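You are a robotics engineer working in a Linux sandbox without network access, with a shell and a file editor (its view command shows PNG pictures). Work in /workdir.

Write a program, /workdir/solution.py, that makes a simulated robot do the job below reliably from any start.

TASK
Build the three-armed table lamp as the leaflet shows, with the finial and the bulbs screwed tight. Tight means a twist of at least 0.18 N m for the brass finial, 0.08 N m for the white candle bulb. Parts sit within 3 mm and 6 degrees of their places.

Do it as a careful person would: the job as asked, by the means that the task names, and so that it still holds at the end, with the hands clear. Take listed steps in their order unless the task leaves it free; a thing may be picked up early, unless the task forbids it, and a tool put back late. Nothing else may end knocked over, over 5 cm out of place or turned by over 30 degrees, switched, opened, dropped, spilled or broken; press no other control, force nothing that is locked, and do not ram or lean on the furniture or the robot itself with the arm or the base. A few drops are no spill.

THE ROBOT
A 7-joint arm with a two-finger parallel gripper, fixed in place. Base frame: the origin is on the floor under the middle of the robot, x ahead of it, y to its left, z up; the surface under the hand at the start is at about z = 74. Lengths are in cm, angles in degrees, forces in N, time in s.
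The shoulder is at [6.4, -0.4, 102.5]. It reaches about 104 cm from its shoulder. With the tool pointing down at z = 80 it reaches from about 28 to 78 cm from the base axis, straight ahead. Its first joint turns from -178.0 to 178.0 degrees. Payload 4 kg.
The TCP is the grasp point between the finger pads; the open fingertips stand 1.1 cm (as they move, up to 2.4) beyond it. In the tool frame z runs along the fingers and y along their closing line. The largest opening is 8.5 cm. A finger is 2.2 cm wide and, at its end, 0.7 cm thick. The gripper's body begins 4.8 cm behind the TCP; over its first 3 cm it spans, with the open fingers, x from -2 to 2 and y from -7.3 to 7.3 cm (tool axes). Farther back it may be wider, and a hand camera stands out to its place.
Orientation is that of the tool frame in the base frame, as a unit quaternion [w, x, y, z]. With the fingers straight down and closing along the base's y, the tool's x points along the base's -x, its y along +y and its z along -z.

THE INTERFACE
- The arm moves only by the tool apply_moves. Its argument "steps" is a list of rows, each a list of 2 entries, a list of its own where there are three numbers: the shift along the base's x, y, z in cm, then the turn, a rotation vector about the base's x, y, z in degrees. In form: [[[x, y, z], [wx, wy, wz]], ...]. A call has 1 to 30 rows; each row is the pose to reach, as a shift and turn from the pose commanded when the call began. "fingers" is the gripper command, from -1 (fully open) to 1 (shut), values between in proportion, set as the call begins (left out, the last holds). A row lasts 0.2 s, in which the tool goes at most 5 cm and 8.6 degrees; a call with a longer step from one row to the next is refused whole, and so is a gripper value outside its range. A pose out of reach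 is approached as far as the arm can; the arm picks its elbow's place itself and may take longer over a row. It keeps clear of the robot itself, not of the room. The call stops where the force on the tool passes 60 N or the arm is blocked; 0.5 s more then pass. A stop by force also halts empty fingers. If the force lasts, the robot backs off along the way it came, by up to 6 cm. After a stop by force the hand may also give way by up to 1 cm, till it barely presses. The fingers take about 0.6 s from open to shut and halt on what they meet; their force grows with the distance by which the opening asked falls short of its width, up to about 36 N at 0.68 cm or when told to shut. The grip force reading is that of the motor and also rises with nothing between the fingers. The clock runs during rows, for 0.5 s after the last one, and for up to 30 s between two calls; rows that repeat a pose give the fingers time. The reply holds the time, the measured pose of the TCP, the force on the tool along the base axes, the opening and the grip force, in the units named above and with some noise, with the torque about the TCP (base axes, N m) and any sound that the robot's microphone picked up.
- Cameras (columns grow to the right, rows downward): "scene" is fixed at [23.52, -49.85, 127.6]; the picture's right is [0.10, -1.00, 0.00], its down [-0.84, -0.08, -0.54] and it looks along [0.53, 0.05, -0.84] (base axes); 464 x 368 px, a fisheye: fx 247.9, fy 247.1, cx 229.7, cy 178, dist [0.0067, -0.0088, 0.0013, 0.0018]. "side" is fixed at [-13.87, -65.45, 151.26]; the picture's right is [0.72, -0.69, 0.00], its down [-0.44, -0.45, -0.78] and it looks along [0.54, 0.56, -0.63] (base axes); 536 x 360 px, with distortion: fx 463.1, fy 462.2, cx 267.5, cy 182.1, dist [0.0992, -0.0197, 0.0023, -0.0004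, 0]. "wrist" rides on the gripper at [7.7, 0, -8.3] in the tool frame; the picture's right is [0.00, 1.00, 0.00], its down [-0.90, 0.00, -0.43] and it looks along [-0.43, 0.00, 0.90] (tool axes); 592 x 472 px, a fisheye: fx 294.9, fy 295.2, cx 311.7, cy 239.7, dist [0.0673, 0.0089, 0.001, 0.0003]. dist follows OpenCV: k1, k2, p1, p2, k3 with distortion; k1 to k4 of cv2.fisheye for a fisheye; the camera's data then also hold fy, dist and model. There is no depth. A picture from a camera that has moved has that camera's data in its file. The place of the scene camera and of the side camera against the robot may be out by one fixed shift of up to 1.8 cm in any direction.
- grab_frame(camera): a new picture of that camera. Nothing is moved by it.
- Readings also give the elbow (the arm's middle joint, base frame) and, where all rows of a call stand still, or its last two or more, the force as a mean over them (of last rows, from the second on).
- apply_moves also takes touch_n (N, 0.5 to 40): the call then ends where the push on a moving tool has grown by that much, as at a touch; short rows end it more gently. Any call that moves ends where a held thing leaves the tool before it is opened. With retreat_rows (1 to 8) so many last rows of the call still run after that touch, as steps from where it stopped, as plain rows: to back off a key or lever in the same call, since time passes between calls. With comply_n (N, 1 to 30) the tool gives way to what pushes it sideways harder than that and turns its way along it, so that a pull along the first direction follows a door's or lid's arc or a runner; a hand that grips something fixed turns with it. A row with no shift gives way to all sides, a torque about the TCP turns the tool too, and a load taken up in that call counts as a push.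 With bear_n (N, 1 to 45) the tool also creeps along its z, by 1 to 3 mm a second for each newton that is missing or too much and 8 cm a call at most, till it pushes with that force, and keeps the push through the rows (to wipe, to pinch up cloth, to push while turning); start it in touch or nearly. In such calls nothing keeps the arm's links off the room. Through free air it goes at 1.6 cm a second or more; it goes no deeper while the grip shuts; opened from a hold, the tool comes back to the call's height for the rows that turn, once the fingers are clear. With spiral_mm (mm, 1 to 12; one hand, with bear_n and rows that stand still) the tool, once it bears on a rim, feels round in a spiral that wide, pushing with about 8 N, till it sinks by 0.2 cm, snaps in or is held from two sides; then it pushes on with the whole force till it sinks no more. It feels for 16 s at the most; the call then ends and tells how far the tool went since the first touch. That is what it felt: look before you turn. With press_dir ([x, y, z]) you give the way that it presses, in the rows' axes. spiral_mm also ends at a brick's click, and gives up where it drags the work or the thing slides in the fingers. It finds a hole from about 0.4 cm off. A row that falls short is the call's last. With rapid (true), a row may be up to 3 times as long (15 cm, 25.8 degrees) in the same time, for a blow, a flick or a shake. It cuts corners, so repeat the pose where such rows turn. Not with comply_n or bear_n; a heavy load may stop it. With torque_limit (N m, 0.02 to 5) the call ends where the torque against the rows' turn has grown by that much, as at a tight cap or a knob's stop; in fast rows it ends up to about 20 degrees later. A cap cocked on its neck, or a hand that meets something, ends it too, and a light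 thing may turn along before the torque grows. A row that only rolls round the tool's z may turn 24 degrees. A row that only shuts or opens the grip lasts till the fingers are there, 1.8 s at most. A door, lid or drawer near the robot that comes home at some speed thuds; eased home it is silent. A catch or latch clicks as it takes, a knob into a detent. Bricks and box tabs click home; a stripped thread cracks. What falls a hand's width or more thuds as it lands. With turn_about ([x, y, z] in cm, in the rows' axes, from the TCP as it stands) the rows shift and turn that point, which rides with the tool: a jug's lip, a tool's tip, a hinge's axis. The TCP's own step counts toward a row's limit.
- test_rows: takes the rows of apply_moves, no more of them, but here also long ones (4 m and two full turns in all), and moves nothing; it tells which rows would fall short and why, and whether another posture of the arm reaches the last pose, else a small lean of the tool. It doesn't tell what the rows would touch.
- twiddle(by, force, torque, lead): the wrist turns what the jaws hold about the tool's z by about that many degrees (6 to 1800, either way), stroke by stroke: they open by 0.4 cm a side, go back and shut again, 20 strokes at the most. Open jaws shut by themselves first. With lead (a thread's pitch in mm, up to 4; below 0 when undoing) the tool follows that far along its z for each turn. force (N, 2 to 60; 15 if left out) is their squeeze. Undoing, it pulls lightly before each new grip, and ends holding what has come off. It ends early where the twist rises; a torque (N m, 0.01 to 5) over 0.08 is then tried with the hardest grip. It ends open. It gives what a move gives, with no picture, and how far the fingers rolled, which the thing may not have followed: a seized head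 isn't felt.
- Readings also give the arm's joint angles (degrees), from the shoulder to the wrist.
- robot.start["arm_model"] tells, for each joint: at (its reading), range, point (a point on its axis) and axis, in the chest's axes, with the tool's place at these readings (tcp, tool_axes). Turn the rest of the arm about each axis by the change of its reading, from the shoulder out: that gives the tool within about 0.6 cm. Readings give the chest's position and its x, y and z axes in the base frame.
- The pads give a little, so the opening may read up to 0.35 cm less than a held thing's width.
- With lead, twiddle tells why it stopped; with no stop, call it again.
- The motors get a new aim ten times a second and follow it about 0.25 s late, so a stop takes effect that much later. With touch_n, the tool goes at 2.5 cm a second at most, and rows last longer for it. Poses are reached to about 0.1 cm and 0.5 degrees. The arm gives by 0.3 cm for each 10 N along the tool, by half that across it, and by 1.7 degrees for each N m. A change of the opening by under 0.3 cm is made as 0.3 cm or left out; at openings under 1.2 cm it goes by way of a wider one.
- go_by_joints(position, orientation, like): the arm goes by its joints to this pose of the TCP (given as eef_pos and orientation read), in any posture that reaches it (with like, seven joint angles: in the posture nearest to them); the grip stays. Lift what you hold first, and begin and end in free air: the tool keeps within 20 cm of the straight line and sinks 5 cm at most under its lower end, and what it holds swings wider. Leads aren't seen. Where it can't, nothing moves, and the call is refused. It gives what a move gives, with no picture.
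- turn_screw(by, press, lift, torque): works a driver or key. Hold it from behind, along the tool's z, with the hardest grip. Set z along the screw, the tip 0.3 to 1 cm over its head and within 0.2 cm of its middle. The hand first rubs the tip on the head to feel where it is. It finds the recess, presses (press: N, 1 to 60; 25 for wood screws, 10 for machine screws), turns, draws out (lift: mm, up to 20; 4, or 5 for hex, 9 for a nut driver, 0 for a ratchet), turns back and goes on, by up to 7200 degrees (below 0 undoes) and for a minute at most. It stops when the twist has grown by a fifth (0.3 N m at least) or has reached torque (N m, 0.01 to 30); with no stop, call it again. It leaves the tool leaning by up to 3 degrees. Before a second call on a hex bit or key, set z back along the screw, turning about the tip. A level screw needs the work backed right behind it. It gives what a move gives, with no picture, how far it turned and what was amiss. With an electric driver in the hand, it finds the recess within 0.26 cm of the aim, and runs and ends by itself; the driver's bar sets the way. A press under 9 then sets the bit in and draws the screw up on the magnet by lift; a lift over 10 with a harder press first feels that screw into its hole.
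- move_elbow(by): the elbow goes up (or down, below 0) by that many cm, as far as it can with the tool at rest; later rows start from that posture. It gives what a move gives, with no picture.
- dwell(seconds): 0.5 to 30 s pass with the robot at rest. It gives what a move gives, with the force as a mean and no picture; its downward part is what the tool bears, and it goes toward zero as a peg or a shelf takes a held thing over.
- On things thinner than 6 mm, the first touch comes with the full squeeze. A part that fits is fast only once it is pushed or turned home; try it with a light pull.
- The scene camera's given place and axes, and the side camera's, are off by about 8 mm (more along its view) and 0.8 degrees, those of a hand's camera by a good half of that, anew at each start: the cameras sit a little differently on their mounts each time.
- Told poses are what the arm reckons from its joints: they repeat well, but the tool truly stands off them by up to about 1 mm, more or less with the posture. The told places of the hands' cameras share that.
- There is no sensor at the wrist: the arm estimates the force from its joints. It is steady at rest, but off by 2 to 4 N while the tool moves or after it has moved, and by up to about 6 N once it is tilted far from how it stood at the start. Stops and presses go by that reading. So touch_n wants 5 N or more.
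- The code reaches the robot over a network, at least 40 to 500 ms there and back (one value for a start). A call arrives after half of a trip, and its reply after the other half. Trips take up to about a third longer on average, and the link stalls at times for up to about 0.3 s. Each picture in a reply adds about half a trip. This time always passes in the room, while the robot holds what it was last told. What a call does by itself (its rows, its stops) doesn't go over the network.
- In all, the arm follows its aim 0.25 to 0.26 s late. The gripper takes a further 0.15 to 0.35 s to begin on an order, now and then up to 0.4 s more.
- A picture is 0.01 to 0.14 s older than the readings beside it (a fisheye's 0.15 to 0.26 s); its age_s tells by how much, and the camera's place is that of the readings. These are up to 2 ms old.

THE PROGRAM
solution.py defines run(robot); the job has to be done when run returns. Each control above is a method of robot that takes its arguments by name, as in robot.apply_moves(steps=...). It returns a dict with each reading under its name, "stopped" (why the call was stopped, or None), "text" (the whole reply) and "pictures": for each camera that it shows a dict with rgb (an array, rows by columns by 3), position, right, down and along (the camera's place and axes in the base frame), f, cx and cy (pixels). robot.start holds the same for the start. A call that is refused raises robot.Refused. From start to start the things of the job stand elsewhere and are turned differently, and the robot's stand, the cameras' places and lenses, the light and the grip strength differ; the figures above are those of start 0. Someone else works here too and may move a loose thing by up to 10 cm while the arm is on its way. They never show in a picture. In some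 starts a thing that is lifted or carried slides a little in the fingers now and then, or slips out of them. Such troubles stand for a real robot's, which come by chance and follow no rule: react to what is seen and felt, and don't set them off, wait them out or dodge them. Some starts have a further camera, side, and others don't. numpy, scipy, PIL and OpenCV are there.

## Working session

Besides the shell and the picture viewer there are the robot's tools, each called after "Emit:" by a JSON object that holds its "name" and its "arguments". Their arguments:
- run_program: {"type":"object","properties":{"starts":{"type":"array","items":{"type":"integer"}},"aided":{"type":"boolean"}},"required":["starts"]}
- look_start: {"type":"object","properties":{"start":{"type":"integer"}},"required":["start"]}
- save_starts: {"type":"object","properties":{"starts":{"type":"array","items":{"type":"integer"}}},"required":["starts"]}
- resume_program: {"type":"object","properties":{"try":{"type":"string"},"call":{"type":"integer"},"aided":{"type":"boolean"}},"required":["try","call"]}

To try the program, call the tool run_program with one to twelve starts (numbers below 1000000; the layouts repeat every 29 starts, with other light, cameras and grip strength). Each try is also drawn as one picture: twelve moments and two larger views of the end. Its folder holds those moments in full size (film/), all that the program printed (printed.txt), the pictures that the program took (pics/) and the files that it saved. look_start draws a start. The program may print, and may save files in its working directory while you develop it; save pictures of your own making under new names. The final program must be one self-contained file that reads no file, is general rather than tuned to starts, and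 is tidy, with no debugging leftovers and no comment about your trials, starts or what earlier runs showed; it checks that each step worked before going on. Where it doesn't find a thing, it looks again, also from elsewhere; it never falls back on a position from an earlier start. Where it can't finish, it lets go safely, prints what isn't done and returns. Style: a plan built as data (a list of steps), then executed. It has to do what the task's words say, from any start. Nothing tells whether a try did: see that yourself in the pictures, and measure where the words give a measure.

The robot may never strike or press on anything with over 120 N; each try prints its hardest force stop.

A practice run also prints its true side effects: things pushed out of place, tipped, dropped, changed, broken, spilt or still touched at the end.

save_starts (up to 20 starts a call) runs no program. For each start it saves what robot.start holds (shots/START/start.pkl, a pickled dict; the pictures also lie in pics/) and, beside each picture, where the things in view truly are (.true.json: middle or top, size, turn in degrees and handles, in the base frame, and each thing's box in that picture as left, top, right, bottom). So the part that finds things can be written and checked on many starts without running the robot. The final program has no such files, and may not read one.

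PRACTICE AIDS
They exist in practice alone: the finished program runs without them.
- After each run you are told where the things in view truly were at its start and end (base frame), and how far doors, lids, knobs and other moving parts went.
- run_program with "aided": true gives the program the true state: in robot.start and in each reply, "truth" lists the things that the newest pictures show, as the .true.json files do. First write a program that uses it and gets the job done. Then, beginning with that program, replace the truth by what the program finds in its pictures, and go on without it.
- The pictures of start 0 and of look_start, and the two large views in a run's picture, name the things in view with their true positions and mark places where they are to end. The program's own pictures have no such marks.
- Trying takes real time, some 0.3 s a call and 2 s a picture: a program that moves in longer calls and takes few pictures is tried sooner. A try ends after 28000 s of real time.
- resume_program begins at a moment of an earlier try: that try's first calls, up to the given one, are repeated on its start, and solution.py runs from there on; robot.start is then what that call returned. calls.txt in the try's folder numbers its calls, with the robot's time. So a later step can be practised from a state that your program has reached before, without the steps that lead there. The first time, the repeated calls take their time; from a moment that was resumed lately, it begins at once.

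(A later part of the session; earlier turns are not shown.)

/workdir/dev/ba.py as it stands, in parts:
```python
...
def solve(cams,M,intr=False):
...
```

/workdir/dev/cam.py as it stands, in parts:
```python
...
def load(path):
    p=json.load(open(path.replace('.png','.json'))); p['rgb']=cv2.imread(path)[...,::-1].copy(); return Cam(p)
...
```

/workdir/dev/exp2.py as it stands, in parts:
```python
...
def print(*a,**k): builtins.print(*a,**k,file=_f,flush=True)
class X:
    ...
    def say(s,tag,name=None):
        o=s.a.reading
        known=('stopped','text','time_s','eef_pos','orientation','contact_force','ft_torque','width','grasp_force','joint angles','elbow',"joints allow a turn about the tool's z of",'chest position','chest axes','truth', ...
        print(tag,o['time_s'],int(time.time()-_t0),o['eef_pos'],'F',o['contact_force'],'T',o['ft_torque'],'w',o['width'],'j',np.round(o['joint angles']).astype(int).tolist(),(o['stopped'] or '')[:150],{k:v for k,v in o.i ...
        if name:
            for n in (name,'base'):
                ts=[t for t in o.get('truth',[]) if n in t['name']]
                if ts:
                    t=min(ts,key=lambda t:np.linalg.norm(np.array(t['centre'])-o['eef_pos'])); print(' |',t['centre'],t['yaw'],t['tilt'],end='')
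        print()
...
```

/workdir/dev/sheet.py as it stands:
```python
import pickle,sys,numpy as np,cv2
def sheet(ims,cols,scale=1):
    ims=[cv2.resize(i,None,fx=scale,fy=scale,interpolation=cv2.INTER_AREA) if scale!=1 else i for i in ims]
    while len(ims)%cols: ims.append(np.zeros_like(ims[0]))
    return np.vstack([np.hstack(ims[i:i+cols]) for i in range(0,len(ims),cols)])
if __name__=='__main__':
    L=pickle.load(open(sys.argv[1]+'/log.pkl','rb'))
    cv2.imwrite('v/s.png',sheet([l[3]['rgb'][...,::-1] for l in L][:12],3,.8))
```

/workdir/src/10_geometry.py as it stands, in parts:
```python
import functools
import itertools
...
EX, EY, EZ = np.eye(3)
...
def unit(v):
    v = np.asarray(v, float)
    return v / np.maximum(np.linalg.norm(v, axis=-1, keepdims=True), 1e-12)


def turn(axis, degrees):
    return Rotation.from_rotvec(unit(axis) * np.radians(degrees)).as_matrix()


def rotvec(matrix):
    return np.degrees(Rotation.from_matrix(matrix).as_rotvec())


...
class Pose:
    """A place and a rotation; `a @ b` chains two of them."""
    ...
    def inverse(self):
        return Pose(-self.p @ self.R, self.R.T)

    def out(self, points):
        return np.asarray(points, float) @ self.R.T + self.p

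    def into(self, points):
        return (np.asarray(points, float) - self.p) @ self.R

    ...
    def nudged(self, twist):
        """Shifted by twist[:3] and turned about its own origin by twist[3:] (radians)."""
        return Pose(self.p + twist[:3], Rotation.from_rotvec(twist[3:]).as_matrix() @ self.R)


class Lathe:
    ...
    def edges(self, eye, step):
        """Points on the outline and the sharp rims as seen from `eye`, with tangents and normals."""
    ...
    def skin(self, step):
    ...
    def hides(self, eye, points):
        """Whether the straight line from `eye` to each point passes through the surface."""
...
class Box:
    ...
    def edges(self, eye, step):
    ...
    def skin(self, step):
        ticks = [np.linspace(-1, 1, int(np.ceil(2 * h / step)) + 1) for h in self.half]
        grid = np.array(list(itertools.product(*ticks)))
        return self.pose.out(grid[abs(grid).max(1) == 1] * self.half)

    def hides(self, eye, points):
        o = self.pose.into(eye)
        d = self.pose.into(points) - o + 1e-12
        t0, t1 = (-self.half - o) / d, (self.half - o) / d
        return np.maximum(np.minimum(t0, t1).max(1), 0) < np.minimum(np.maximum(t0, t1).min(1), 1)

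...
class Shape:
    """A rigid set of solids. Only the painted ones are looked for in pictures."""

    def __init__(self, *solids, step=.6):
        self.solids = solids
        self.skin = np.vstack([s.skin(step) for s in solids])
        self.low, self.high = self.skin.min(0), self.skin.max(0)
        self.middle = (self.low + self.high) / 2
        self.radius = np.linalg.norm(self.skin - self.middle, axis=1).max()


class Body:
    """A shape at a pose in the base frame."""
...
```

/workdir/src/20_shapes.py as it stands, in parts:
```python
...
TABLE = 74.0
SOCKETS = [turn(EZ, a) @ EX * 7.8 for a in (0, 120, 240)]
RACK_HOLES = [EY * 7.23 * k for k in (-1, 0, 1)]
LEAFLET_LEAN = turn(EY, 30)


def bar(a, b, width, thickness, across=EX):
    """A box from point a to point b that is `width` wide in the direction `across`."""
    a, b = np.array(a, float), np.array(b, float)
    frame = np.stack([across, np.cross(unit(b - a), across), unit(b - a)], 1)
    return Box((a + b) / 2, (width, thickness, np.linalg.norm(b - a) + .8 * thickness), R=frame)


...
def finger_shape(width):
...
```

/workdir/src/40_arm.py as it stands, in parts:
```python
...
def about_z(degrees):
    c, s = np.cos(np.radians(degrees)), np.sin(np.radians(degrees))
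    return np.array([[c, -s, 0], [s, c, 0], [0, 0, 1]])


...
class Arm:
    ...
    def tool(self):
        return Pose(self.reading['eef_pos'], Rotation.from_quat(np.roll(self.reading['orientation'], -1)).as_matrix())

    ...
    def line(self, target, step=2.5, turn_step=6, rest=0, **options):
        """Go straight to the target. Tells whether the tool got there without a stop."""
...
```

View /workdir/v/s.png

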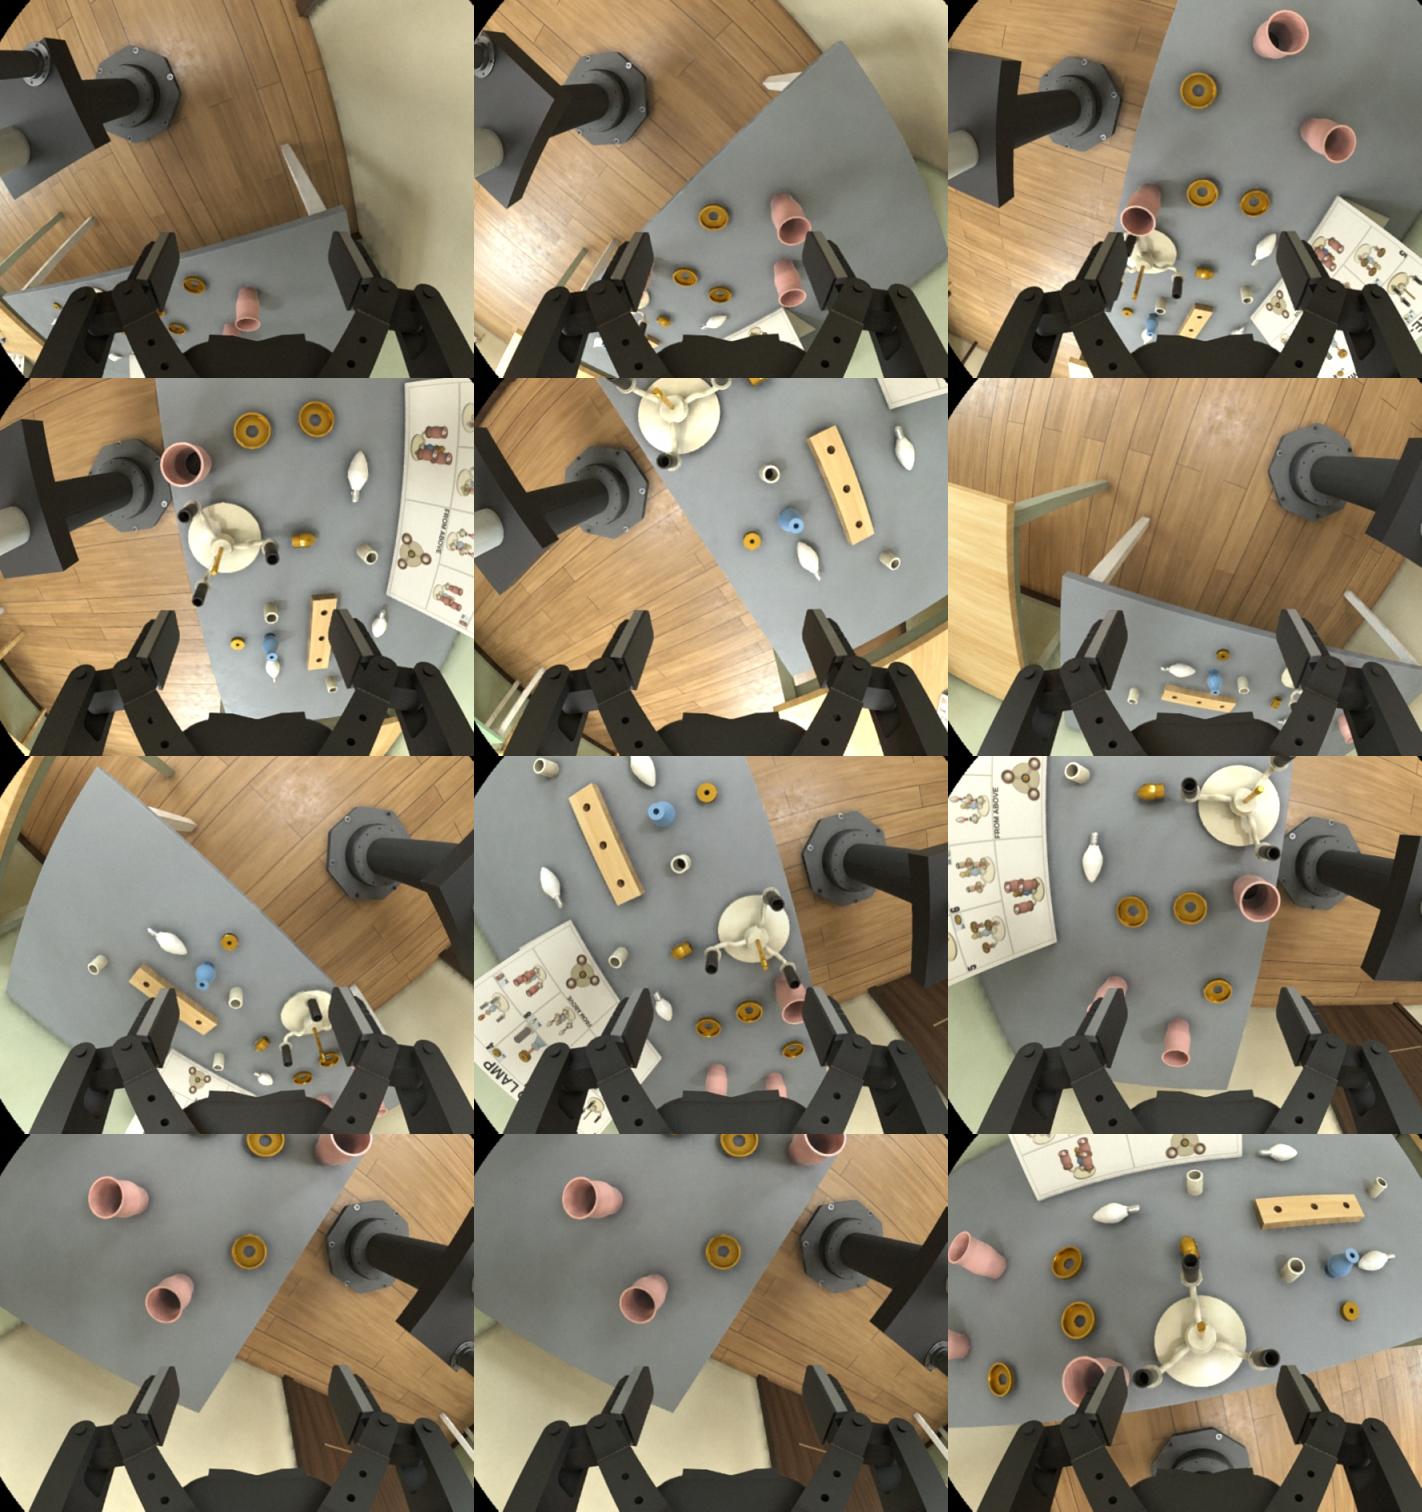

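```bash
cd /workdir && python3 -c "
import sys; sys.path.insert(0,'dev')
from sheet import *
ims=[]
for s in range(12):
    L=pickle.load(open(f'runs/011_start{s}/log.pkl','rb')); ims.append(L[3 if s%2 else 8][3]['rgb'][...,::-1])
    a,b=[L[i][3]['rgb'].astype(np.float32).mean(2)[20:260,100:500] for i in (9,10)]
    print(s,np.round(cv2.phaseCorrelate(a,b)[0],2),np.round(np.array(L[9][3]['position'])-L[10][3]['position'],3),L[9][3]['rgb'].shape,{k:L[9][3].get(k) for k in ('f','cx','cy','model','age_s')}, 'noise',round(float(np.median(abs(a-b))),2))
cv2.imwrite('v/s.png',sheet(ims,4,.65))"
```

```text
0 [0.16 0.11] [-0.01  0.02 -0.02] (472, 592, 3) {'f': 294.9, 'cx': 311.7, 'cy': 239.7, 'model': 'fisheye', 'age_s': 0.258} noise 14.33
1 [ 0.12 -0.28] [ 0.01 -0.01  0.01] (472, 592, 3) {'f': 294.9, 'cx': 311.7, 'cy': 239.7, 'model': 'fisheye', 'age_s': 0.175} noise 10.33
2 [-0.21  0.08] [-0.02 -0.03  0.01] (472, 592, 3) {'f': 294.9, 'cx': 311.7, 'cy': 239.7, 'model': 'fisheye', 'age_s': 0.242} noise 2.0
3 [0.04 0.08] [ 0.    0.01 -0.01] (472, 592, 3) {'f': 294.9, 'cx': 311.7, 'cy': 239.7, 'model': 'fisheye', 'age_s': 0.231} noise 15.0
4 [-0.05  0.29] [-0.01  0.03  0.  ] (472, 592, 3) {'f': 294.9, 'cx': 311.7, 'cy': 239.7, 'model': 'fisheye', 'age_s': 0.188} noise 6.0
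5 [ 0.08 -0.05] [0.01 0.   0.  ] (472, 592, 3) {'f': 294.9, 'cx': 311.7, 'cy': 239.7, 'model': 'fisheye', 'age_s': 0.189} noise 5.0
6 [-0.14  0.22] [ 0.    0.01 -0.01] (472, 592, 3) {'f': 294.9, 'cx': 311.7, 'cy': 239.7, 'model': 'fisheye', 'age_s': 0.242} noise 1.33
7 [-0.63 -0.46] [-0.01  0.03 -0.02] (472, 592, 3) {'f': 294.9, 'cx': 311.7, 'cy': 239.7, 'model': 'fisheye', 'age_s': 0.196} noise 3.33
8 [0.03 0.06] [-0.01  0.    0.01] (472, 592, 3) {'f': 294.9, 'cx': 311.7, 'cy': 239.7, 'model': 'fisheye', 'age_s': 0.184} noise 3.0
9 [0.2  0.29] [-0.02  0.02  0.03] (472, 592, 3) {'f': 294.9, 'cx': 311.7, 'cy': 239.7, 'model': 'fisheye', 'age_s': 0.199} noise 16.33
10 [-0.21  0.34] [-0.07  0.01  0.03] (472, 592, 3) {'f': 294.9, 'cx': 311.7, 'cy': 239.7, 'model': 'fisheye', 'age_s': 0.219} noise 11.33
11 [-0.    0.02] [0. 0. 0.] (472, 592, 3) {'f': 294.9, 'cx': 311.7, 'cy': 239.7, 'model': 'fisheye', 'age_s': 0.235} noise 1.33
```

View /workdir/v/s.png

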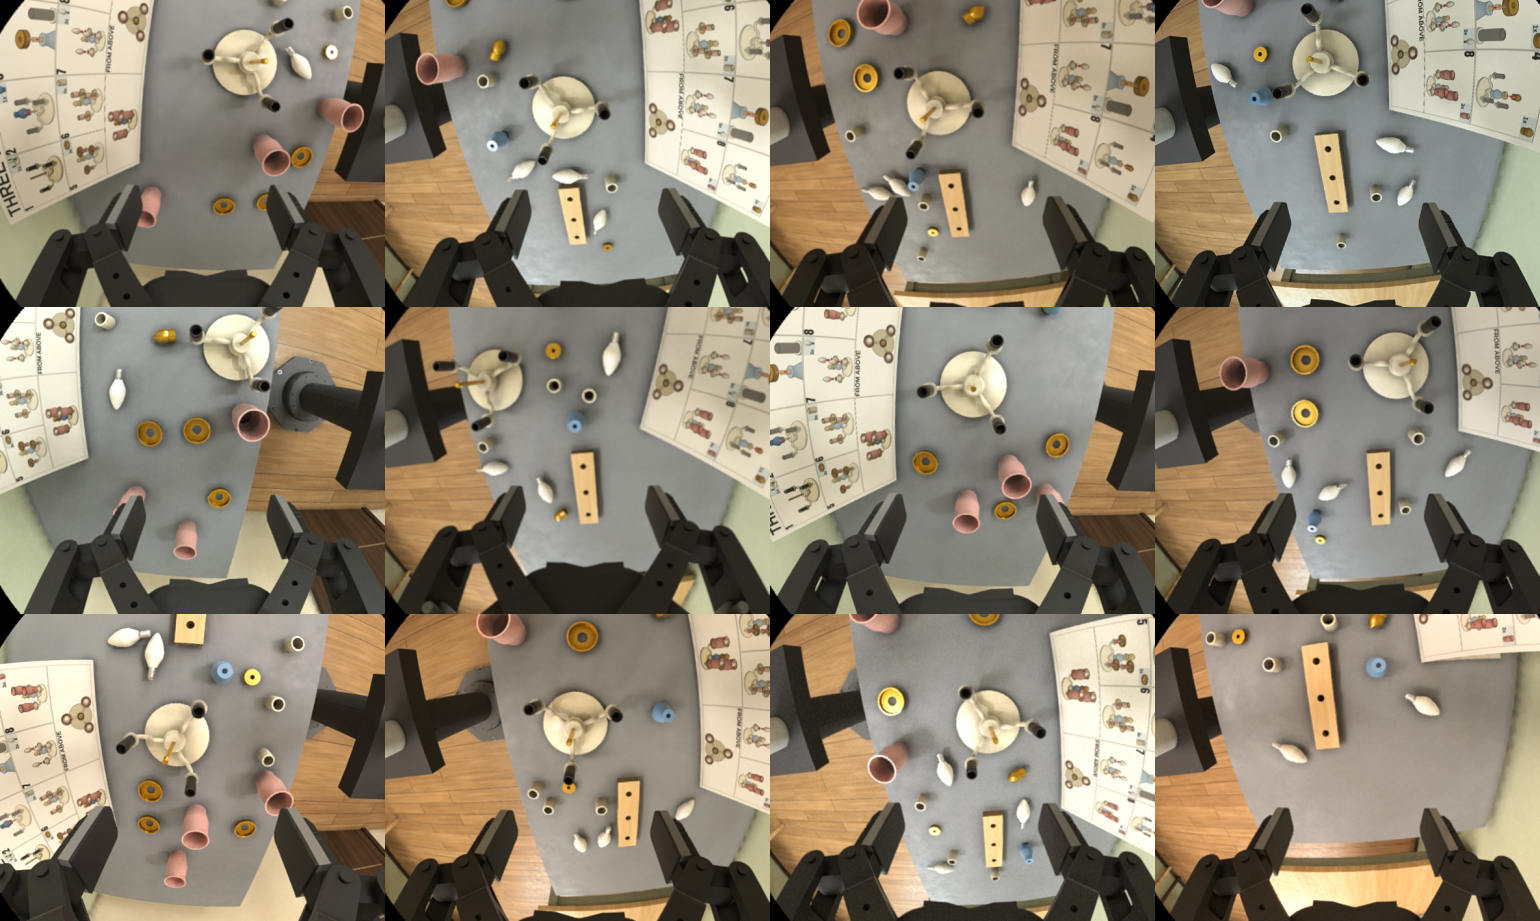

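```bash
cd /workdir && cat > src/30_camera.py <<'E'

# ---------------------------------------------------------------- the wrist camera

def told_pose(picture):
    u, _, vt = np.linalg.svd(np.array([picture['right'], picture['down'], picture['along']]).T)
    return Pose(picture['position'], u @ vt)


class Camera:
    """The lens, and the camera's pose in the tool frame: as told, and as calibrated (`mount`)."""

    def __init__(self, picture, tool):
        self.told = self.mount = tool.inverse() @ told_pose(picture)
        self.focal = np.array([picture['f'], picture.get('fy', picture['f'])])
        self.centre = np.array([picture['cx'], picture['cy']])
        self.dist = np.r_[picture.get('dist', []), np.zeros(5)]
        self.fisheye = picture.get('model') == 'fisheye'
        self.size = np.shape(picture['rgb'])[:2]

    def project(self, points):
        """Pixels of points in the camera's frame. What lies behind it lands far outside the picture."""
        xy, k = points[..., :2], self.dist
        off_axis = np.minimum(np.arctan2(np.linalg.norm(xy, axis=-1), points[..., 2]), 1.45)[..., None]
        if self.fisheye:
            xy = unit(xy) * off_axis * np.polyval([*k[3::-1], 1], off_axis ** 2)
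        else:
            r = np.tan(np.minimum(off_axis, 1))
            xy, skew = unit(xy) * r, k[[3, 2]]
            xy = xy * (np.polyval([k[4], k[1], k[0], 1], r * r) + 2 * (xy @ skew)[..., None]) + skew * r * r
        return xy * self.focal + self.centre

    def window(self, width):
        """The pixels that neither the hand nor the rim of the lens covers."""
        covered = np.ones(self.size, np.uint8)
        rim = self.project(np.array([1.8, 0, 1]))[0] - self.centre[0]
        cv2.circle(covered, tuple(int(c) for c in self.centre), int(rim), 0, -1)
        for solid in finger_shape(round(width, 1)).solids:
            pixels = np.rint(self.project(self.mount.into(solid.skin(1.5)))).astype(np.int32)
            cv2.fillConvexPoly(covered, cv2.convexHull(pixels), 1)
        return 1 - cv2.dilate(covered, np.ones((7, 7), np.uint8)).astype(np.float32)


def sample(image, pixels, interpolation=cv2.INTER_LINEAR):
    """The image's values at a 2-d array of pixels; zero outside it."""
    return cv2.remap(image, pixels.astype(np.float32), None, interpolation)


Trace = collections.namedtuple('Trace', 'points pull offset strength')


class View:
    """One picture of the wrist camera."""

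    def __init__(self, camera, picture, width):
        self.camera, self.width = camera, width
        self.tool = told_pose(picture) @ camera.told.inverse()
        self.window = camera.window(width)
        smooth = cv2.GaussianBlur(np.asarray(picture['rgb'], np.float32), (0, 0), .7)
        self.colour = smooth / self._table_colour(smooth)
        self.slopes = [cv2.Scharr(self.colour, -1, *order) / 32 for order in ((1, 0), (0, 1))]

    def _table_colour(self, rgb):
        return np.float32([120, 120, 120])

    @property
    def pose(self):
        return self.tool @ self.camera.mount

    def project(self, points):
        return self.camera.project(self.pose.into(points))

    def sees(self, points, bodies):
        """Which of the points are in the picture and behind none of the bodies."""
        seen = sample(self.window, self.project(points)[None])[0] > .99
        eye = self.pose.p
        for body in bodies:
            seen[seen] = ~body.hides(eye, points[seen])
        return seen

    def trace(self, body, others, reach):
        """Looks for the body's edges within `reach` pixels of where they should be.

        For each edge point: how a shift in space moves it across its edge (pull, in pixels per cm),
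        how far across the picture's edge lies (offset, in pixels), and how clear that is (0 to 1).
        """
        eye = self.pose.p
        points, tangents, normals = body.edges(eye, .012 * np.linalg.norm(body.middle - eye))
        seen = self.sees(points + .03 * normals + .1 * unit(eye - points), {body, *others})
        if seen.sum() < 12:
            return None
        points, tangents = points[seen], tangents[seen]
        pixels = self.project(points)
        jacobian = np.stack([self.project(points + .01 * d) - pixels for d in np.eye(3)], 2) / .01
        along = unit(np.einsum('nij,nj->ni', jacobian, tangents))
        across = along[:, ::-1] * (1, -1)
        offsets = np.arange(-2 * reach - 6, 2 * reach + 7) / 2
        spots = pixels[:, None] + offsets[:, None] * across[:, None]
        slopes = np.stack([sample(slope, spots, cv2.INTER_CUBIC) for slope in self.slopes], 3)
        steep, askew = (np.linalg.norm(np.einsum('nocd,nd->noc', slopes, d), axis=2) for d in (across, along))
        clear = np.maximum(steep - askew, 0)
        clear /= steep + .05

        rows = np.arange(len(points))
        shifts = np.array([s for s in itertools.product(range(-reach, reach + 1), repeat=2) if np.hypot(*s) <= reach])
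        moved = shifts @ across.T
        merit = (clear * np.sqrt(steep))[rows, np.rint(2 * (moved - offsets[0])).astype(int)].sum(1)
        expected = moved[merit.argmax()]

        peak = (steep[:, 1:-1] > steep[:, 2:]) & (steep[:, 1:-1] >= steep[:, :-2])
        near = np.maximum(1 - ((offsets[1:-1] - expected[:, None]) / 2.6) ** 2, 0)
        merit = peak * near * clear[:, 1:-1]
        best = merit.argmax(1) + 1
        before, at, after = (steep[rows, best + k] for k in (-1, 0, 1))
        offset = offsets[best] + np.clip(.25 * (after - before) / (2 * at - before - after + 1e-9), -.25, .25)
        return Trace(points, np.einsum('nij,ni->nj', jacobian, across), offset, clear[rows, best] * (merit.max(1) > 0))


def lever(trace, origin):
    """How a small shift and turn about `origin` moves each traced edge, in pixels."""
    return np.hstack([trace.pull, np.cross(trace.points - origin, trace.pull)])


def fit(bodies, views, others, spread, reaches=(4, 1, 0, 0), calibrate=False):
    """Moves the bodies so that their edges meet those in the views.

    `spread` tells how far each may be off: three shifts (cm) and three turns (radians) in base axes.
    With `calibrate`, the camera's mount is corrected too, and the arm's small error in each view.
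    """
    spreads = [spread] * len(bodies)
    if calibrate:
        spreads += [(.05,) * 3 + (.0008,) * 3] * len(views) + [(.5,) * 3 + (.01,) * 3]
    stiffness = 1 / np.concatenate(spreads) ** 2
    total = np.zeros(len(stiffness))
    for reach in reaches:
        blocks, offset, strength = [], [], []
        for (i, body), (j, view) in itertools.product(enumerate(bodies), enumerate(views)):
            trace = view.trace(body, others, reach)
            if trace is None:
                continue
            block = np.zeros((len(trace.points), len(spreads), 6))
            block[:, i] = lever(trace, body.pose.p)
            if calibrate:
                block[:, len(bodies) + j] = -lever(trace, view.tool.p)
                block[:, -1] = -lever(trace, view.pose.p) @ np.kron(np.eye(2), view.tool.R)
            blocks.append(block.reshape(len(block), -1))
            offset.append(trace.offset)
            strength.append(trace.strength)
        if not blocks:
            return
        jacobian, offset, strength = np.vstack(blocks), np.concatenate(offset), np.concatenate(strength)
        step = np.zeros(len(total))
        for tolerance in np.geomspace(1 + reach, .6, 5):
            weight = 4 * strength ** 2 / (1 + ((offset - jacobian @ step) / tolerance) ** 2) ** 2
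            step = np.linalg.solve(jacobian.T @ (jacobian * weight[:, None]) + np.diag(stiffness),
                                   jacobian.T @ (offset * weight) - stiffness * total)
        total += step
        twists = step.reshape(-1, 6)
        for body, twist in zip(bodies, twists):
            body.pose = body.pose.nudged(twist)
        if calibrate:
            for view, twist in zip(views, twists[len(bodies):]):
                view.tool = view.tool.nudged(twist)
            views[0].camera.mount = views[0].camera.mount.nudged(twists[-1])

E
sed -i 's/^import functools/import collections\nimport functools/' src/10_geometry.py
cat > dev/lib.py <<'E'
import os; os.environ['OMP_NUM_THREADS']='1'; os.environ['OPENBLAS_NUM_THREADS']='1'
import glob,pickle,sys,time,json
_src=''.join(open(f).read() for f in sorted(glob.glob('/workdir/src/[1-8]*.py')))
open('/tmp/all.py','w').write(_src)
exec(compile(_src,'/tmp/all.py','exec'))
np.set_printoptions(suppress=True,precision=2,linewidth=200)
def sheet(ims,cols,scale=1):
    ims=[cv2.resize(i,None,fx=scale,fy=scale,interpolation=cv2.INTER_AREA) if scale!=1 else i for i in ims]
    while len(ims)%cols: ims.append(np.zeros_like(ims[0]))
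    return np.vstack([np.hstack(ims[i:i+cols]) for i in range(0,len(ims),cols)])
def tool_of(r): return Pose(r['eef_pos'], Rotation.from_quat(np.roll(r['orientation'], -1)).as_matrix())
def load11(s):
    st=pickle.load(open(f'/workdir/shots/{s}/start.pkl','rb')); L=pickle.load(open(f'/workdir/runs/011_start{s}/log.pkl','rb'))
    cam=Camera(st['pictures']['wrist'],tool_of(st)); V=[]
    T={}
    for l in L:
        if l[0]=='again': continue
        v=View(cam,l[3],8.5); v.rgb=l[3]['rgb']; V.append(v)
        for t in l[2].get('truth',[]): T[tuple(t['centre'])]=t
    return st,cam,V,list(T.values())
def draw(v,bodies,others=None,scale=1,crop=None):
    im=cv2.resize(v.rgb[...,::-1],None,fx=scale,fy=scale,interpolation=cv2.INTER_CUBIC)
    for b in bodies:
        P,T,N=b.edges(v.pose.p,.012*np.linalg.norm(b.middle-v.pose.p)); ok=v.sees(P+.03*N+.1*unit(v.pose.p-P),others or bodies)
        for p in (v.project(P[ok])+.5)*scale-.5: cv2.circle(im,tuple(int(x) for x in np.rint(p)),0 if scale<3 else 1,(0,255,0),-1)
    return im
E
python3 - <<'E'
import sys; sys.path.insert(0,'/workdir/dev')
from lib import *
st,cam,V,T=load11(2)
for t in T: print(t)
print(cam.told.p, cv2.__version__, np.__version__, sys.version)
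print({(pickle.load(open(f'/workdir/shots/{s}/start.pkl','rb'))['pictures']['wrist']['f']) for s in range(32)})
print([pickle.load(open(f'/workdir/shots/{s}/start.pkl','rb'))['chest position'][2] for s in range(29)])
print(os.listdir('runs/011_start2'))
E
```

```text
{'name': 'cream lamp base', 'centre': [55.1, -3.0, 81.1], 'size': [16.3, 15.8, 14.2], 'yaw': -93.0, 'tilt': 0, 'foot_top_z': [74.0, 88.2]}
{'name': 'blue china baluster', 'centre': [46.6, -18.6, 77.2], 'size': [3.7, 3.5, 6.4], 'yaw': -60.0, 'tilt': 0, 'foot_top_z': [74.0, 80.4]}
{'name': 'brass collar', 'centre': [45.9, -38.5, 74.6], 'size': [3.2, 3.0, 1.2], 'yaw': 39.0, 'tilt': 0, 'foot_top_z': [74.0, 75.2]}
{'name': 'brass shade cup', 'centre': [39.1, 4.9, 74.7], 'size': [5.8, 5.7, 1.4], 'yaw': 47.0, 'tilt': 0, 'foot_top_z': [74.0, 75.4]}
{'name': 'cream candle sleeve', 'centre': [40.5, -47.8, 75.9], 'size': [2.7, 2.6, 3.9], 'yaw': 111.0, 'tilt': 0, 'foot_top_z': [74.0, 77.9]}
{'name': 'pink tulip shade', 'centre': [47.0, 35.6, 78.9], 'size': [5.8, 5.8, 9.8], 'yaw': 76.0, 'tilt': 0, 'foot_top_z': [74.0, 83.8]}
{'name': 'brass shade cup', 'centre': [34.6, 15.8, 74.7], 'size': [5.8, 5.7, 1.4], 'yaw': 112.0, 'tilt': 0, 'foot_top_z': [74.0, 75.4]}
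{'name': 'cream candle sleeve', 'centre': [33.4, -6.5, 75.9], 'size': [2.7, 2.6, 3.9], 'yaw': -50.0, 'tilt': 0, 'foot_top_z': [74.0, 77.9]}
{'name': 'pink tulip shade', 'centre': [47.2, 14.7, 78.9], 'size': [5.8, 5.8, 9.8], 'yaw': -126.0, 'tilt': 0, 'foot_top_z': [74.0, 83.8]}
{'name': 'brass shade cup', 'centre': [31.8, 38.5, 74.7], 'size': [5.8, 5.7, 1.4], 'yaw': -97.0, 'tilt': 0, 'foot_top_z': [74.0, 75.4]}
{'name': 'cream candle sleeve', 'centre': [46.6, -26.2, 75.9], 'size': [2.7, 2.6, 3.9], 'yaw': -86.0, 'tilt': 0, 'foot_top_z': [74.0, 77.9]}
{'name': 'pink tulip shade', 'centre': [43.5, 23.9, 78.9], 'size': [5.8, 5.8, 9.8], 'yaw': 16.0, 'tilt': 0, 'foot_top_z': [74.0, 83.8]}
{'name': 'brass finial', 'centre': [62.7, 13.7, 75.4], 'size': [2.8, 2.8, 4.3], 'yaw': -147.0, 'tilt': 84, 'foot_top_z': [73.8, 77.0]}
{'name': 'white candle bulb', 'centre': [72.7, -26.4, 75.6], 'size': [3.4, 3.4, 8.8], 'yaw': -16.0, 'tilt': 97, 'foot_top_z': [72.8, 78.4]}
{'name': 'white candle bulb', 'centre': [40.3, -21.1, 75.6], 'size': [3.4, 3.4, 8.8], 'yaw': 22.0, 'tilt': 97, 'foot_top_z': [72.8, 78.4]}
{'name': 'white candle bulb', 'centre': [33.8, -23.1, 75.6], 'size': [3.4, 3.4, 8.8], 'yaw': 53.0, 'tilt': 97, 'foot_top_z': [72.8, 78.4]}
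[ 7.71 -0.03 -8.27] 4.12.0 2.3.5 3.13.15 (main, Aug  5 2026, 12:25:43) [GCC 15.3.0]
{294.9}
[102.49, 102.5, 102.47, 102.48, 102.49, 102.48, 102.48, 102.5, 102.49, 102.48, 102.47, 102.46, 102.46, 102.49, 102.49, 102.48, 102.48, 102.48, 102.48, 102.49, 102.48, 102.48, 102.47, 102.47, 102.5, 102.46, 102.48, 102.48, 102.48]
['film', 'calls.txt', 'solution.py', 'start.pkl', 'printed.txt', 'out.txt', 'pics', 'log.pkl', 'film.png']
```

```bash
cd /workdir && cat >> dev/lib.py <<'E'
def kind_of(t):
    n=t['name']
    for k in ('base','baluster','collar','finial','cup','sleeve','bulb','shade'):
        if k in n: return k
def true_bodies(T):
    B=[]
    for t in T:
        k=kind_of(t); c=np.array(t['centre'])
        if k=='base':
            R=about_z(t['yaw']+90); B.append(Body(k,Pose([*(c-R@EX*1.3)[:2],74],R)))
        elif t['tilt']==0: B.append(Body(k,Pose([*c[:2],74])))
    return B
E
cat > dev/t1.py <<'E'
import sys; sys.path.insert(0,'/workdir/dev')
from lib import *
ims=[]; out={}
for s in range(12):
    st,cam,V,T=load11(s); B=true_bodies(T); P0=np.array([b.pose.p for b in B])
    t=time.time()
    lamp=[b for b in B if b.kind=='base']
    fit(lamp,V,B,(1,1,.01,.001,.001,.2),(8,3,1,0),True); m1=cam.mount; t1=time.time()-t
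    for v in V: v.window=cam.window(8.5)
    fit(B,V,B,(1,1,.01,.001,.001,.2),(2,0,0),True)
    d=np.array([b.pose.p for b in B])-P0
    print(s,m1.p-cam.mount.p,rotvec(m1.R@cam.mount.R.T),'|',cam.mount.p-cam.told.p,rotvec(cam.mount.R@cam.told.R.T),'err',d.mean(0)[:2],d.std(0)[:2],round(t1,1),round(time.time()-t,1))
    out[s]=(cam.mount.p,cam.mount.R,[(v.tool.p,v.tool.R) for v in V],[(b.kind,b.pose.p,b.pose.R) for b in B])
    if s in (2,5): ims.append(draw(V[3],B,scale=2)[:800,150:950])
pickle.dump(out,open('dev/cal11.pkl','wb'))
cv2.imwrite('v/s.png',sheet(ims,2))
E
python3 dev/t1.py
```

```text
0 [ 0.01 -0.03 -0.04] [-0.09  0.02  0.01] | [-0.   -0.03 -0.54] [-0.12 -0.24  0.06] err [0.04 0.02] [0.06 0.05] 0.3 1.3
1 [-0.01 -0.04 -0.05] [-0.07  0.07 -0.02] | [-0.05 -0.45 -0.14] [-0.46  0.06  0.16] err [-0.02 -0.04] [0.04 0.07] 0.2 1.2
2 [ 0.    0.01 -0.05] [-0.01  0.04  0.03] | [-0.18  0.01  0.73] [0.02 0.23 0.35] err [-0.08 -0.02] [0.04 0.09] 0.2 1.3
3 [-0.04  0.03 -0.1 ] [-0.    0.06 -0.04] | [0.46 0.22 0.28] [-0.16  0.68 -0.31] err [-0.02 -0.03] [0.04 0.06] 0.3 1.3
4 [-0.   -0.05 -0.03] [-0.09  0.03  0.01] | [ 0.31 -0.09 -0.69] [ 0.05 -0.23  0.28] err [-0.02  0.06] [0.05 0.04] 0.3 1.3
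5 [ 0.05  0.05 -0.08] [ 0.04 -0.05  0.01] | [ 0.11  0.13 -1.66] [-0.47 -0.1  -0.13] err [ 0.1  -0.13] [0.06 0.08] 0.2 1.0
6 [-0.03 -0.   -0.05] [-0.05  0.06  0.06] | [-0.3   0.28  0.03] [ 0.36 -0.02 -0.  ] err [0.03 0.03] [0.03 0.09] 0.3 1.5
7 [-0.06 -0.03 -0.1 ] [-0.05  0.1   0.01] | [-0.24  0.03 -0.13] [0.52 0.05 0.12] err [-0.03  0.02] [0.04 0.06] 0.3 1.4
8 [-0.01  0.01 -0.06] [ 0.01  0.03 -0.  ] | [-1.32  0.39  2.12] [-0.02 -0.08 -0.57] err [-0.01 -0.06] [0.04 0.05] 0.2 1.3
9 [-0.02 -0.03 -0.05] [-0.06  0.06 -0.  ] | [-0.02  0.44  0.59] [0.31 0.26 0.22] err [-0.01  0.01] [0.05 0.06] 0.3 1.4
10 [-0.02 -0.   -0.07] [-0.02  0.06  0.05] | [-0.47  0.18  0.35] [ 0.08  0.27 -0.14] err [ 0.02 -0.01] [0.05 0.09] 0.2 1.2
11 [-0.05 -0.01 -0.06] [-0.04  0.08 -0.02] | [0.26 0.2  0.04] [ 0.15 -0.27  0.01] err [-0.02 -0.09] [0.05 0.08] 0.2 1.1
```

View /workdir/v/s.png

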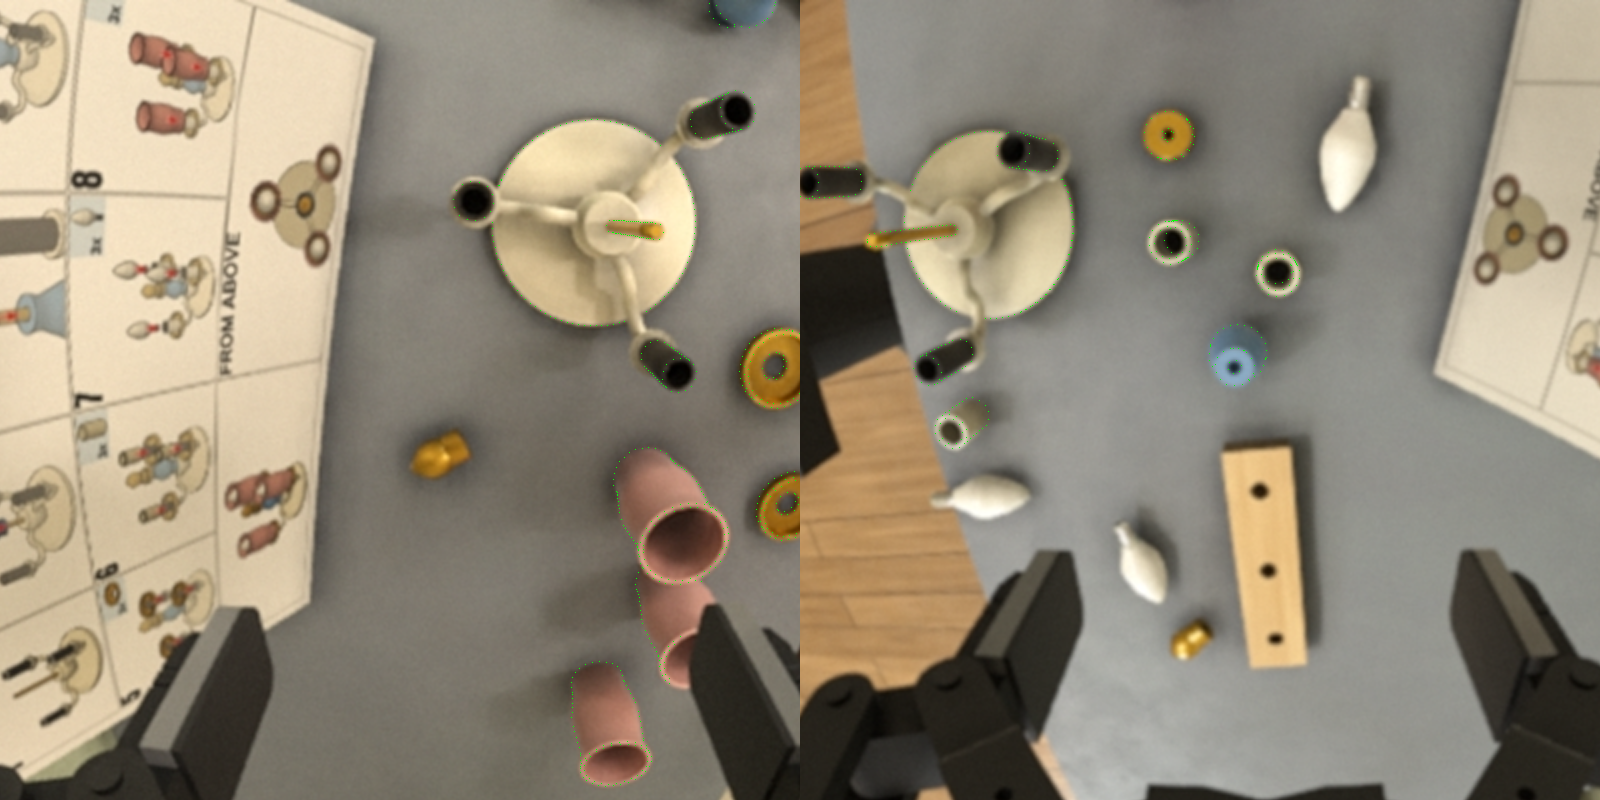

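```bash
cd /workdir && python3 - <<'E'
import re
s=open('src/30_camera.py').read()
s=s.replace('''    def _table_colour(self, rgb):
        return np.float32([120, 120, 120])
''','''    def _table_colour(self, rgb):
        """The colour of the grey table, which evens out exposure and colour cast."""
        spots = table_grid(*WORK_AREA, 2).reshape(-1, 3)
        colours = sample(rgb * self.window[..., None], self.project(spots)[None])[0]
        low, high = colours.min(1), colours.max(1)
        grey = colours[(low > .72 * high) & (low > 55) & (high < 205)]
        return np.percentile(grey, 45, axis=0).astype(np.float32) if len(grey) > 30 else np.float32(125)
''')
open('src/30_camera.py','w').write(s)
s=open('src/20_shapes.py').read()
s=s.replace('''LEAFLET_LEAN = turn(EY, 30)
''','''LEAFLET_LEAN = turn(EY, 30)
WORK_AREA = np.array([[20., -76.], [104., 80.]])


def table_grid(low, high, step):
    """The middles of square cells that cover a rectangle of the table's plane, indexed [x, y]."""
    x, y = np.meshgrid(*[np.arange(a + step / 2, b, step) for a, b in zip(low, high)], indexing='ij')
    return np.stack([x, y, np.full_like(x, TABLE)], 2)
''')
open('src/20_shapes.py','w').write(s)
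E
cat >> dev/lib.py <<'E'
def load11c(s):
    st,cam,V,T=load11(s); p,R,vs,bs=pickle.load(open('/workdir/dev/cal11.pkl','rb'))[s]
    cam.mount=Pose(p,R)
    for v,t in zip(V,vs): v.tool=Pose(*t); v.window=cam.window(8.5)
    return st,cam,V,T,[Body(k,Pose(p,R)) for k,p,R in bs]
E
cat > dev/t2.py <<'E'
import sys; sys.path.insert(0,'/workdir/dev')
from lib import *
D=collections.defaultdict(list)
for s in range(12):
    st,cam,V,T,B=load11c(s)
    print(s,[v._table_colour(v.rgb.astype(np.float32)).astype(int).tolist() for v in V[:10]])
    for v in V:
        def add(k,P):
            P=np.array(P,float); ok=v.sees(P+unit(v.pose.p-P)*.2,B)
            if ok.any() and np.linalg.norm(P[0]-v.pose.p)<58: D[k]+=list(sample(v.colour,v.project(P[ok])[None])[0])
        ring=lambda r,z:[about_z(a)@[r,0,z] for a in range(10,360,60)]
        for b in B:
            o=b.pose.out
            if b.kind=='base': add('disc',o(ring(5,1.4))); add('socket',o([a+EZ*10.7 for a in SOCKETS]))
            if b.kind=='sleeve': add('sleeve',o(ring(1.18,3.9))); add('sleeveside',o(ring(1.35,2.5))); add('hole',o([EZ*3.9])); add('table',o(ring(2.6,0)))
            if b.kind=='cup': add('cup',o(ring(1.8,.7))); add('table',o(ring(4,0)))
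            if b.kind=='collar': add('collar',o(ring(1,1.2)))
            if b.kind=='shade': add('shade',o(ring(2.95,5)))
            if b.kind=='baluster': add('baluster',o(ring(1.55,4)))
        for t in T:
            if t['tilt']: add(kind_of(t),[t['centre']])
cols=dict(disc=(0,160,0),socket=(0,0,0),sleeve=(255,0,255),sleeveside=(200,200,0),hole=(100,0,100),table=(128,128,128),cup=(0,140,255),collar=(0,200,200),shade=(120,120,255),baluster=(255,0,0),bulb=(0,0,255),finial=(0,70,140))
im=np.full((600,1400,3),255,np.uint8)
for x in np.arange(-1,3,.5):
    cv2.line(im,(int(200+x*200),0),(int(200+x*200),600),(220,220,220)); cv2.putText(im,str(x),(int(200+x*200),590),0,.4,0)
    cv2.line(im,(int(900+x*200),0),(int(900+x*200),600),(220,220,220)); cv2.putText(im,str(x),(int(900+x*200),590),0,.4,0)
for y in np.arange(-.5,.8,.25): cv2.line(im,(0,int(350-y*400)),(700,int(350-y*400)),(220,220,220)); cv2.putText(im,str(y),(0,int(350-y*400)),0,.4,0)
for y in np.arange(0,2.5,.25): cv2.line(im,(700,int(580-y*230)),(1400,int(580-y*230)),(220,220,220)); cv2.putText(im,str(y),(700,int(580-y*230)),0,.4,0)
for i,(k,c) in enumerate(cols.items()):
    C=np.array(D[k]); L=np.log(C+.05); a=L[:,0]-L[:,1]; b=L[:,1]-L[:,2]
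    cv2.putText(im,k,(560,380+i*16),0,.5,c)
    for x,y,v in zip(b,a,C[:,1]): cv2.circle(im,(int(200+x*200),int(350-y*400)),1,c,-1); cv2.circle(im,(int(900+x*200),int(580-v*230)),1,c,-1)
cv2.imwrite('v/s.png',im)
E
python3 dev/t2.py
```

```text
0 [[128, 124, 115], [118, 115, 105], [120, 117, 108], [141, 139, 132], [136, 135, 129], [128, 126, 118], [135, 134, 125], [135, 133, 124], [122, 119, 110], [105, 102, 92]]
1 [[112, 113, 106], [128, 129, 119], [142, 142, 134], [158, 162, 156], [153, 157, 152], [161, 164, 157], [157, 161, 153], [144, 147, 138], [131, 131, 123], [123, 124, 115]]
2 [[129, 126, 114], [137, 131, 119], [122, 117, 105], [120, 114, 102], [114, 109, 97], [113, 108, 96], [113, 108, 96], [135, 132, 120], [141, 137, 126], [140, 137, 126]]
3 [[117, 120, 116], [125, 131, 126], [131, 139, 136], [138, 146, 144], [143, 151, 150], [130, 138, 135], [137, 143, 138], [135, 142, 137], [122, 126, 122], [108, 112, 108]]
4 [[129, 129, 121], [130, 132, 124], [132, 133, 127], [148, 151, 144], [163, 168, 162], [143, 145, 135], [151, 155, 143], [133, 135, 128], [133, 134, 128], [130, 132, 123]]
5 [[106, 104, 96], [108, 106, 97], [120, 118, 111], [144, 144, 136], [137, 137, 131], [128, 126, 119], [135, 136, 127], [128, 128, 120], [120, 118, 110], [109, 107, 99]]
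6 [[114, 115, 108], [117, 118, 110], [133, 133, 125], [157, 159, 153], [157, 161, 155], [149, 151, 144], [140, 142, 134], [138, 139, 132], [131, 132, 123], [114, 115, 108]]
7 [[117, 117, 111], [114, 113, 107], [120, 119, 115], [142, 142, 139], [142, 143, 140], [147, 148, 142], [138, 139, 131], [131, 131, 127], [129, 128, 123], [123, 122, 117]]
8 [[130, 125, 115], [150, 144, 131], [165, 161, 151], [171, 166, 156], [166, 162, 153], [160, 156, 146], [168, 163, 151], [147, 141, 129], [145, 138, 127], [139, 133, 122]]
9 [[112, 106, 94], [117, 110, 98], [146, 138, 126], [151, 145, 132], [145, 139, 127], [148, 141, 127], [137, 130, 117], [125, 118, 105], [136, 127, 113], [132, 124, 110]]
10 [[162, 161, 153], [162, 162, 149], [152, 151, 143], [140, 139, 130], [126, 125, 116], [128, 127, 119], [136, 135, 125], [143, 141, 134], [166, 165, 158], [159, 160, 154]]
11 [[132, 120, 108], [156, 143, 129], [169, 157, 144], [165, 154, 141], [168, 156, 143], [157, 146, 134], [162, 151, 138], [151, 140, 127], [146, 134, 121], [144, 130, 118]]
```

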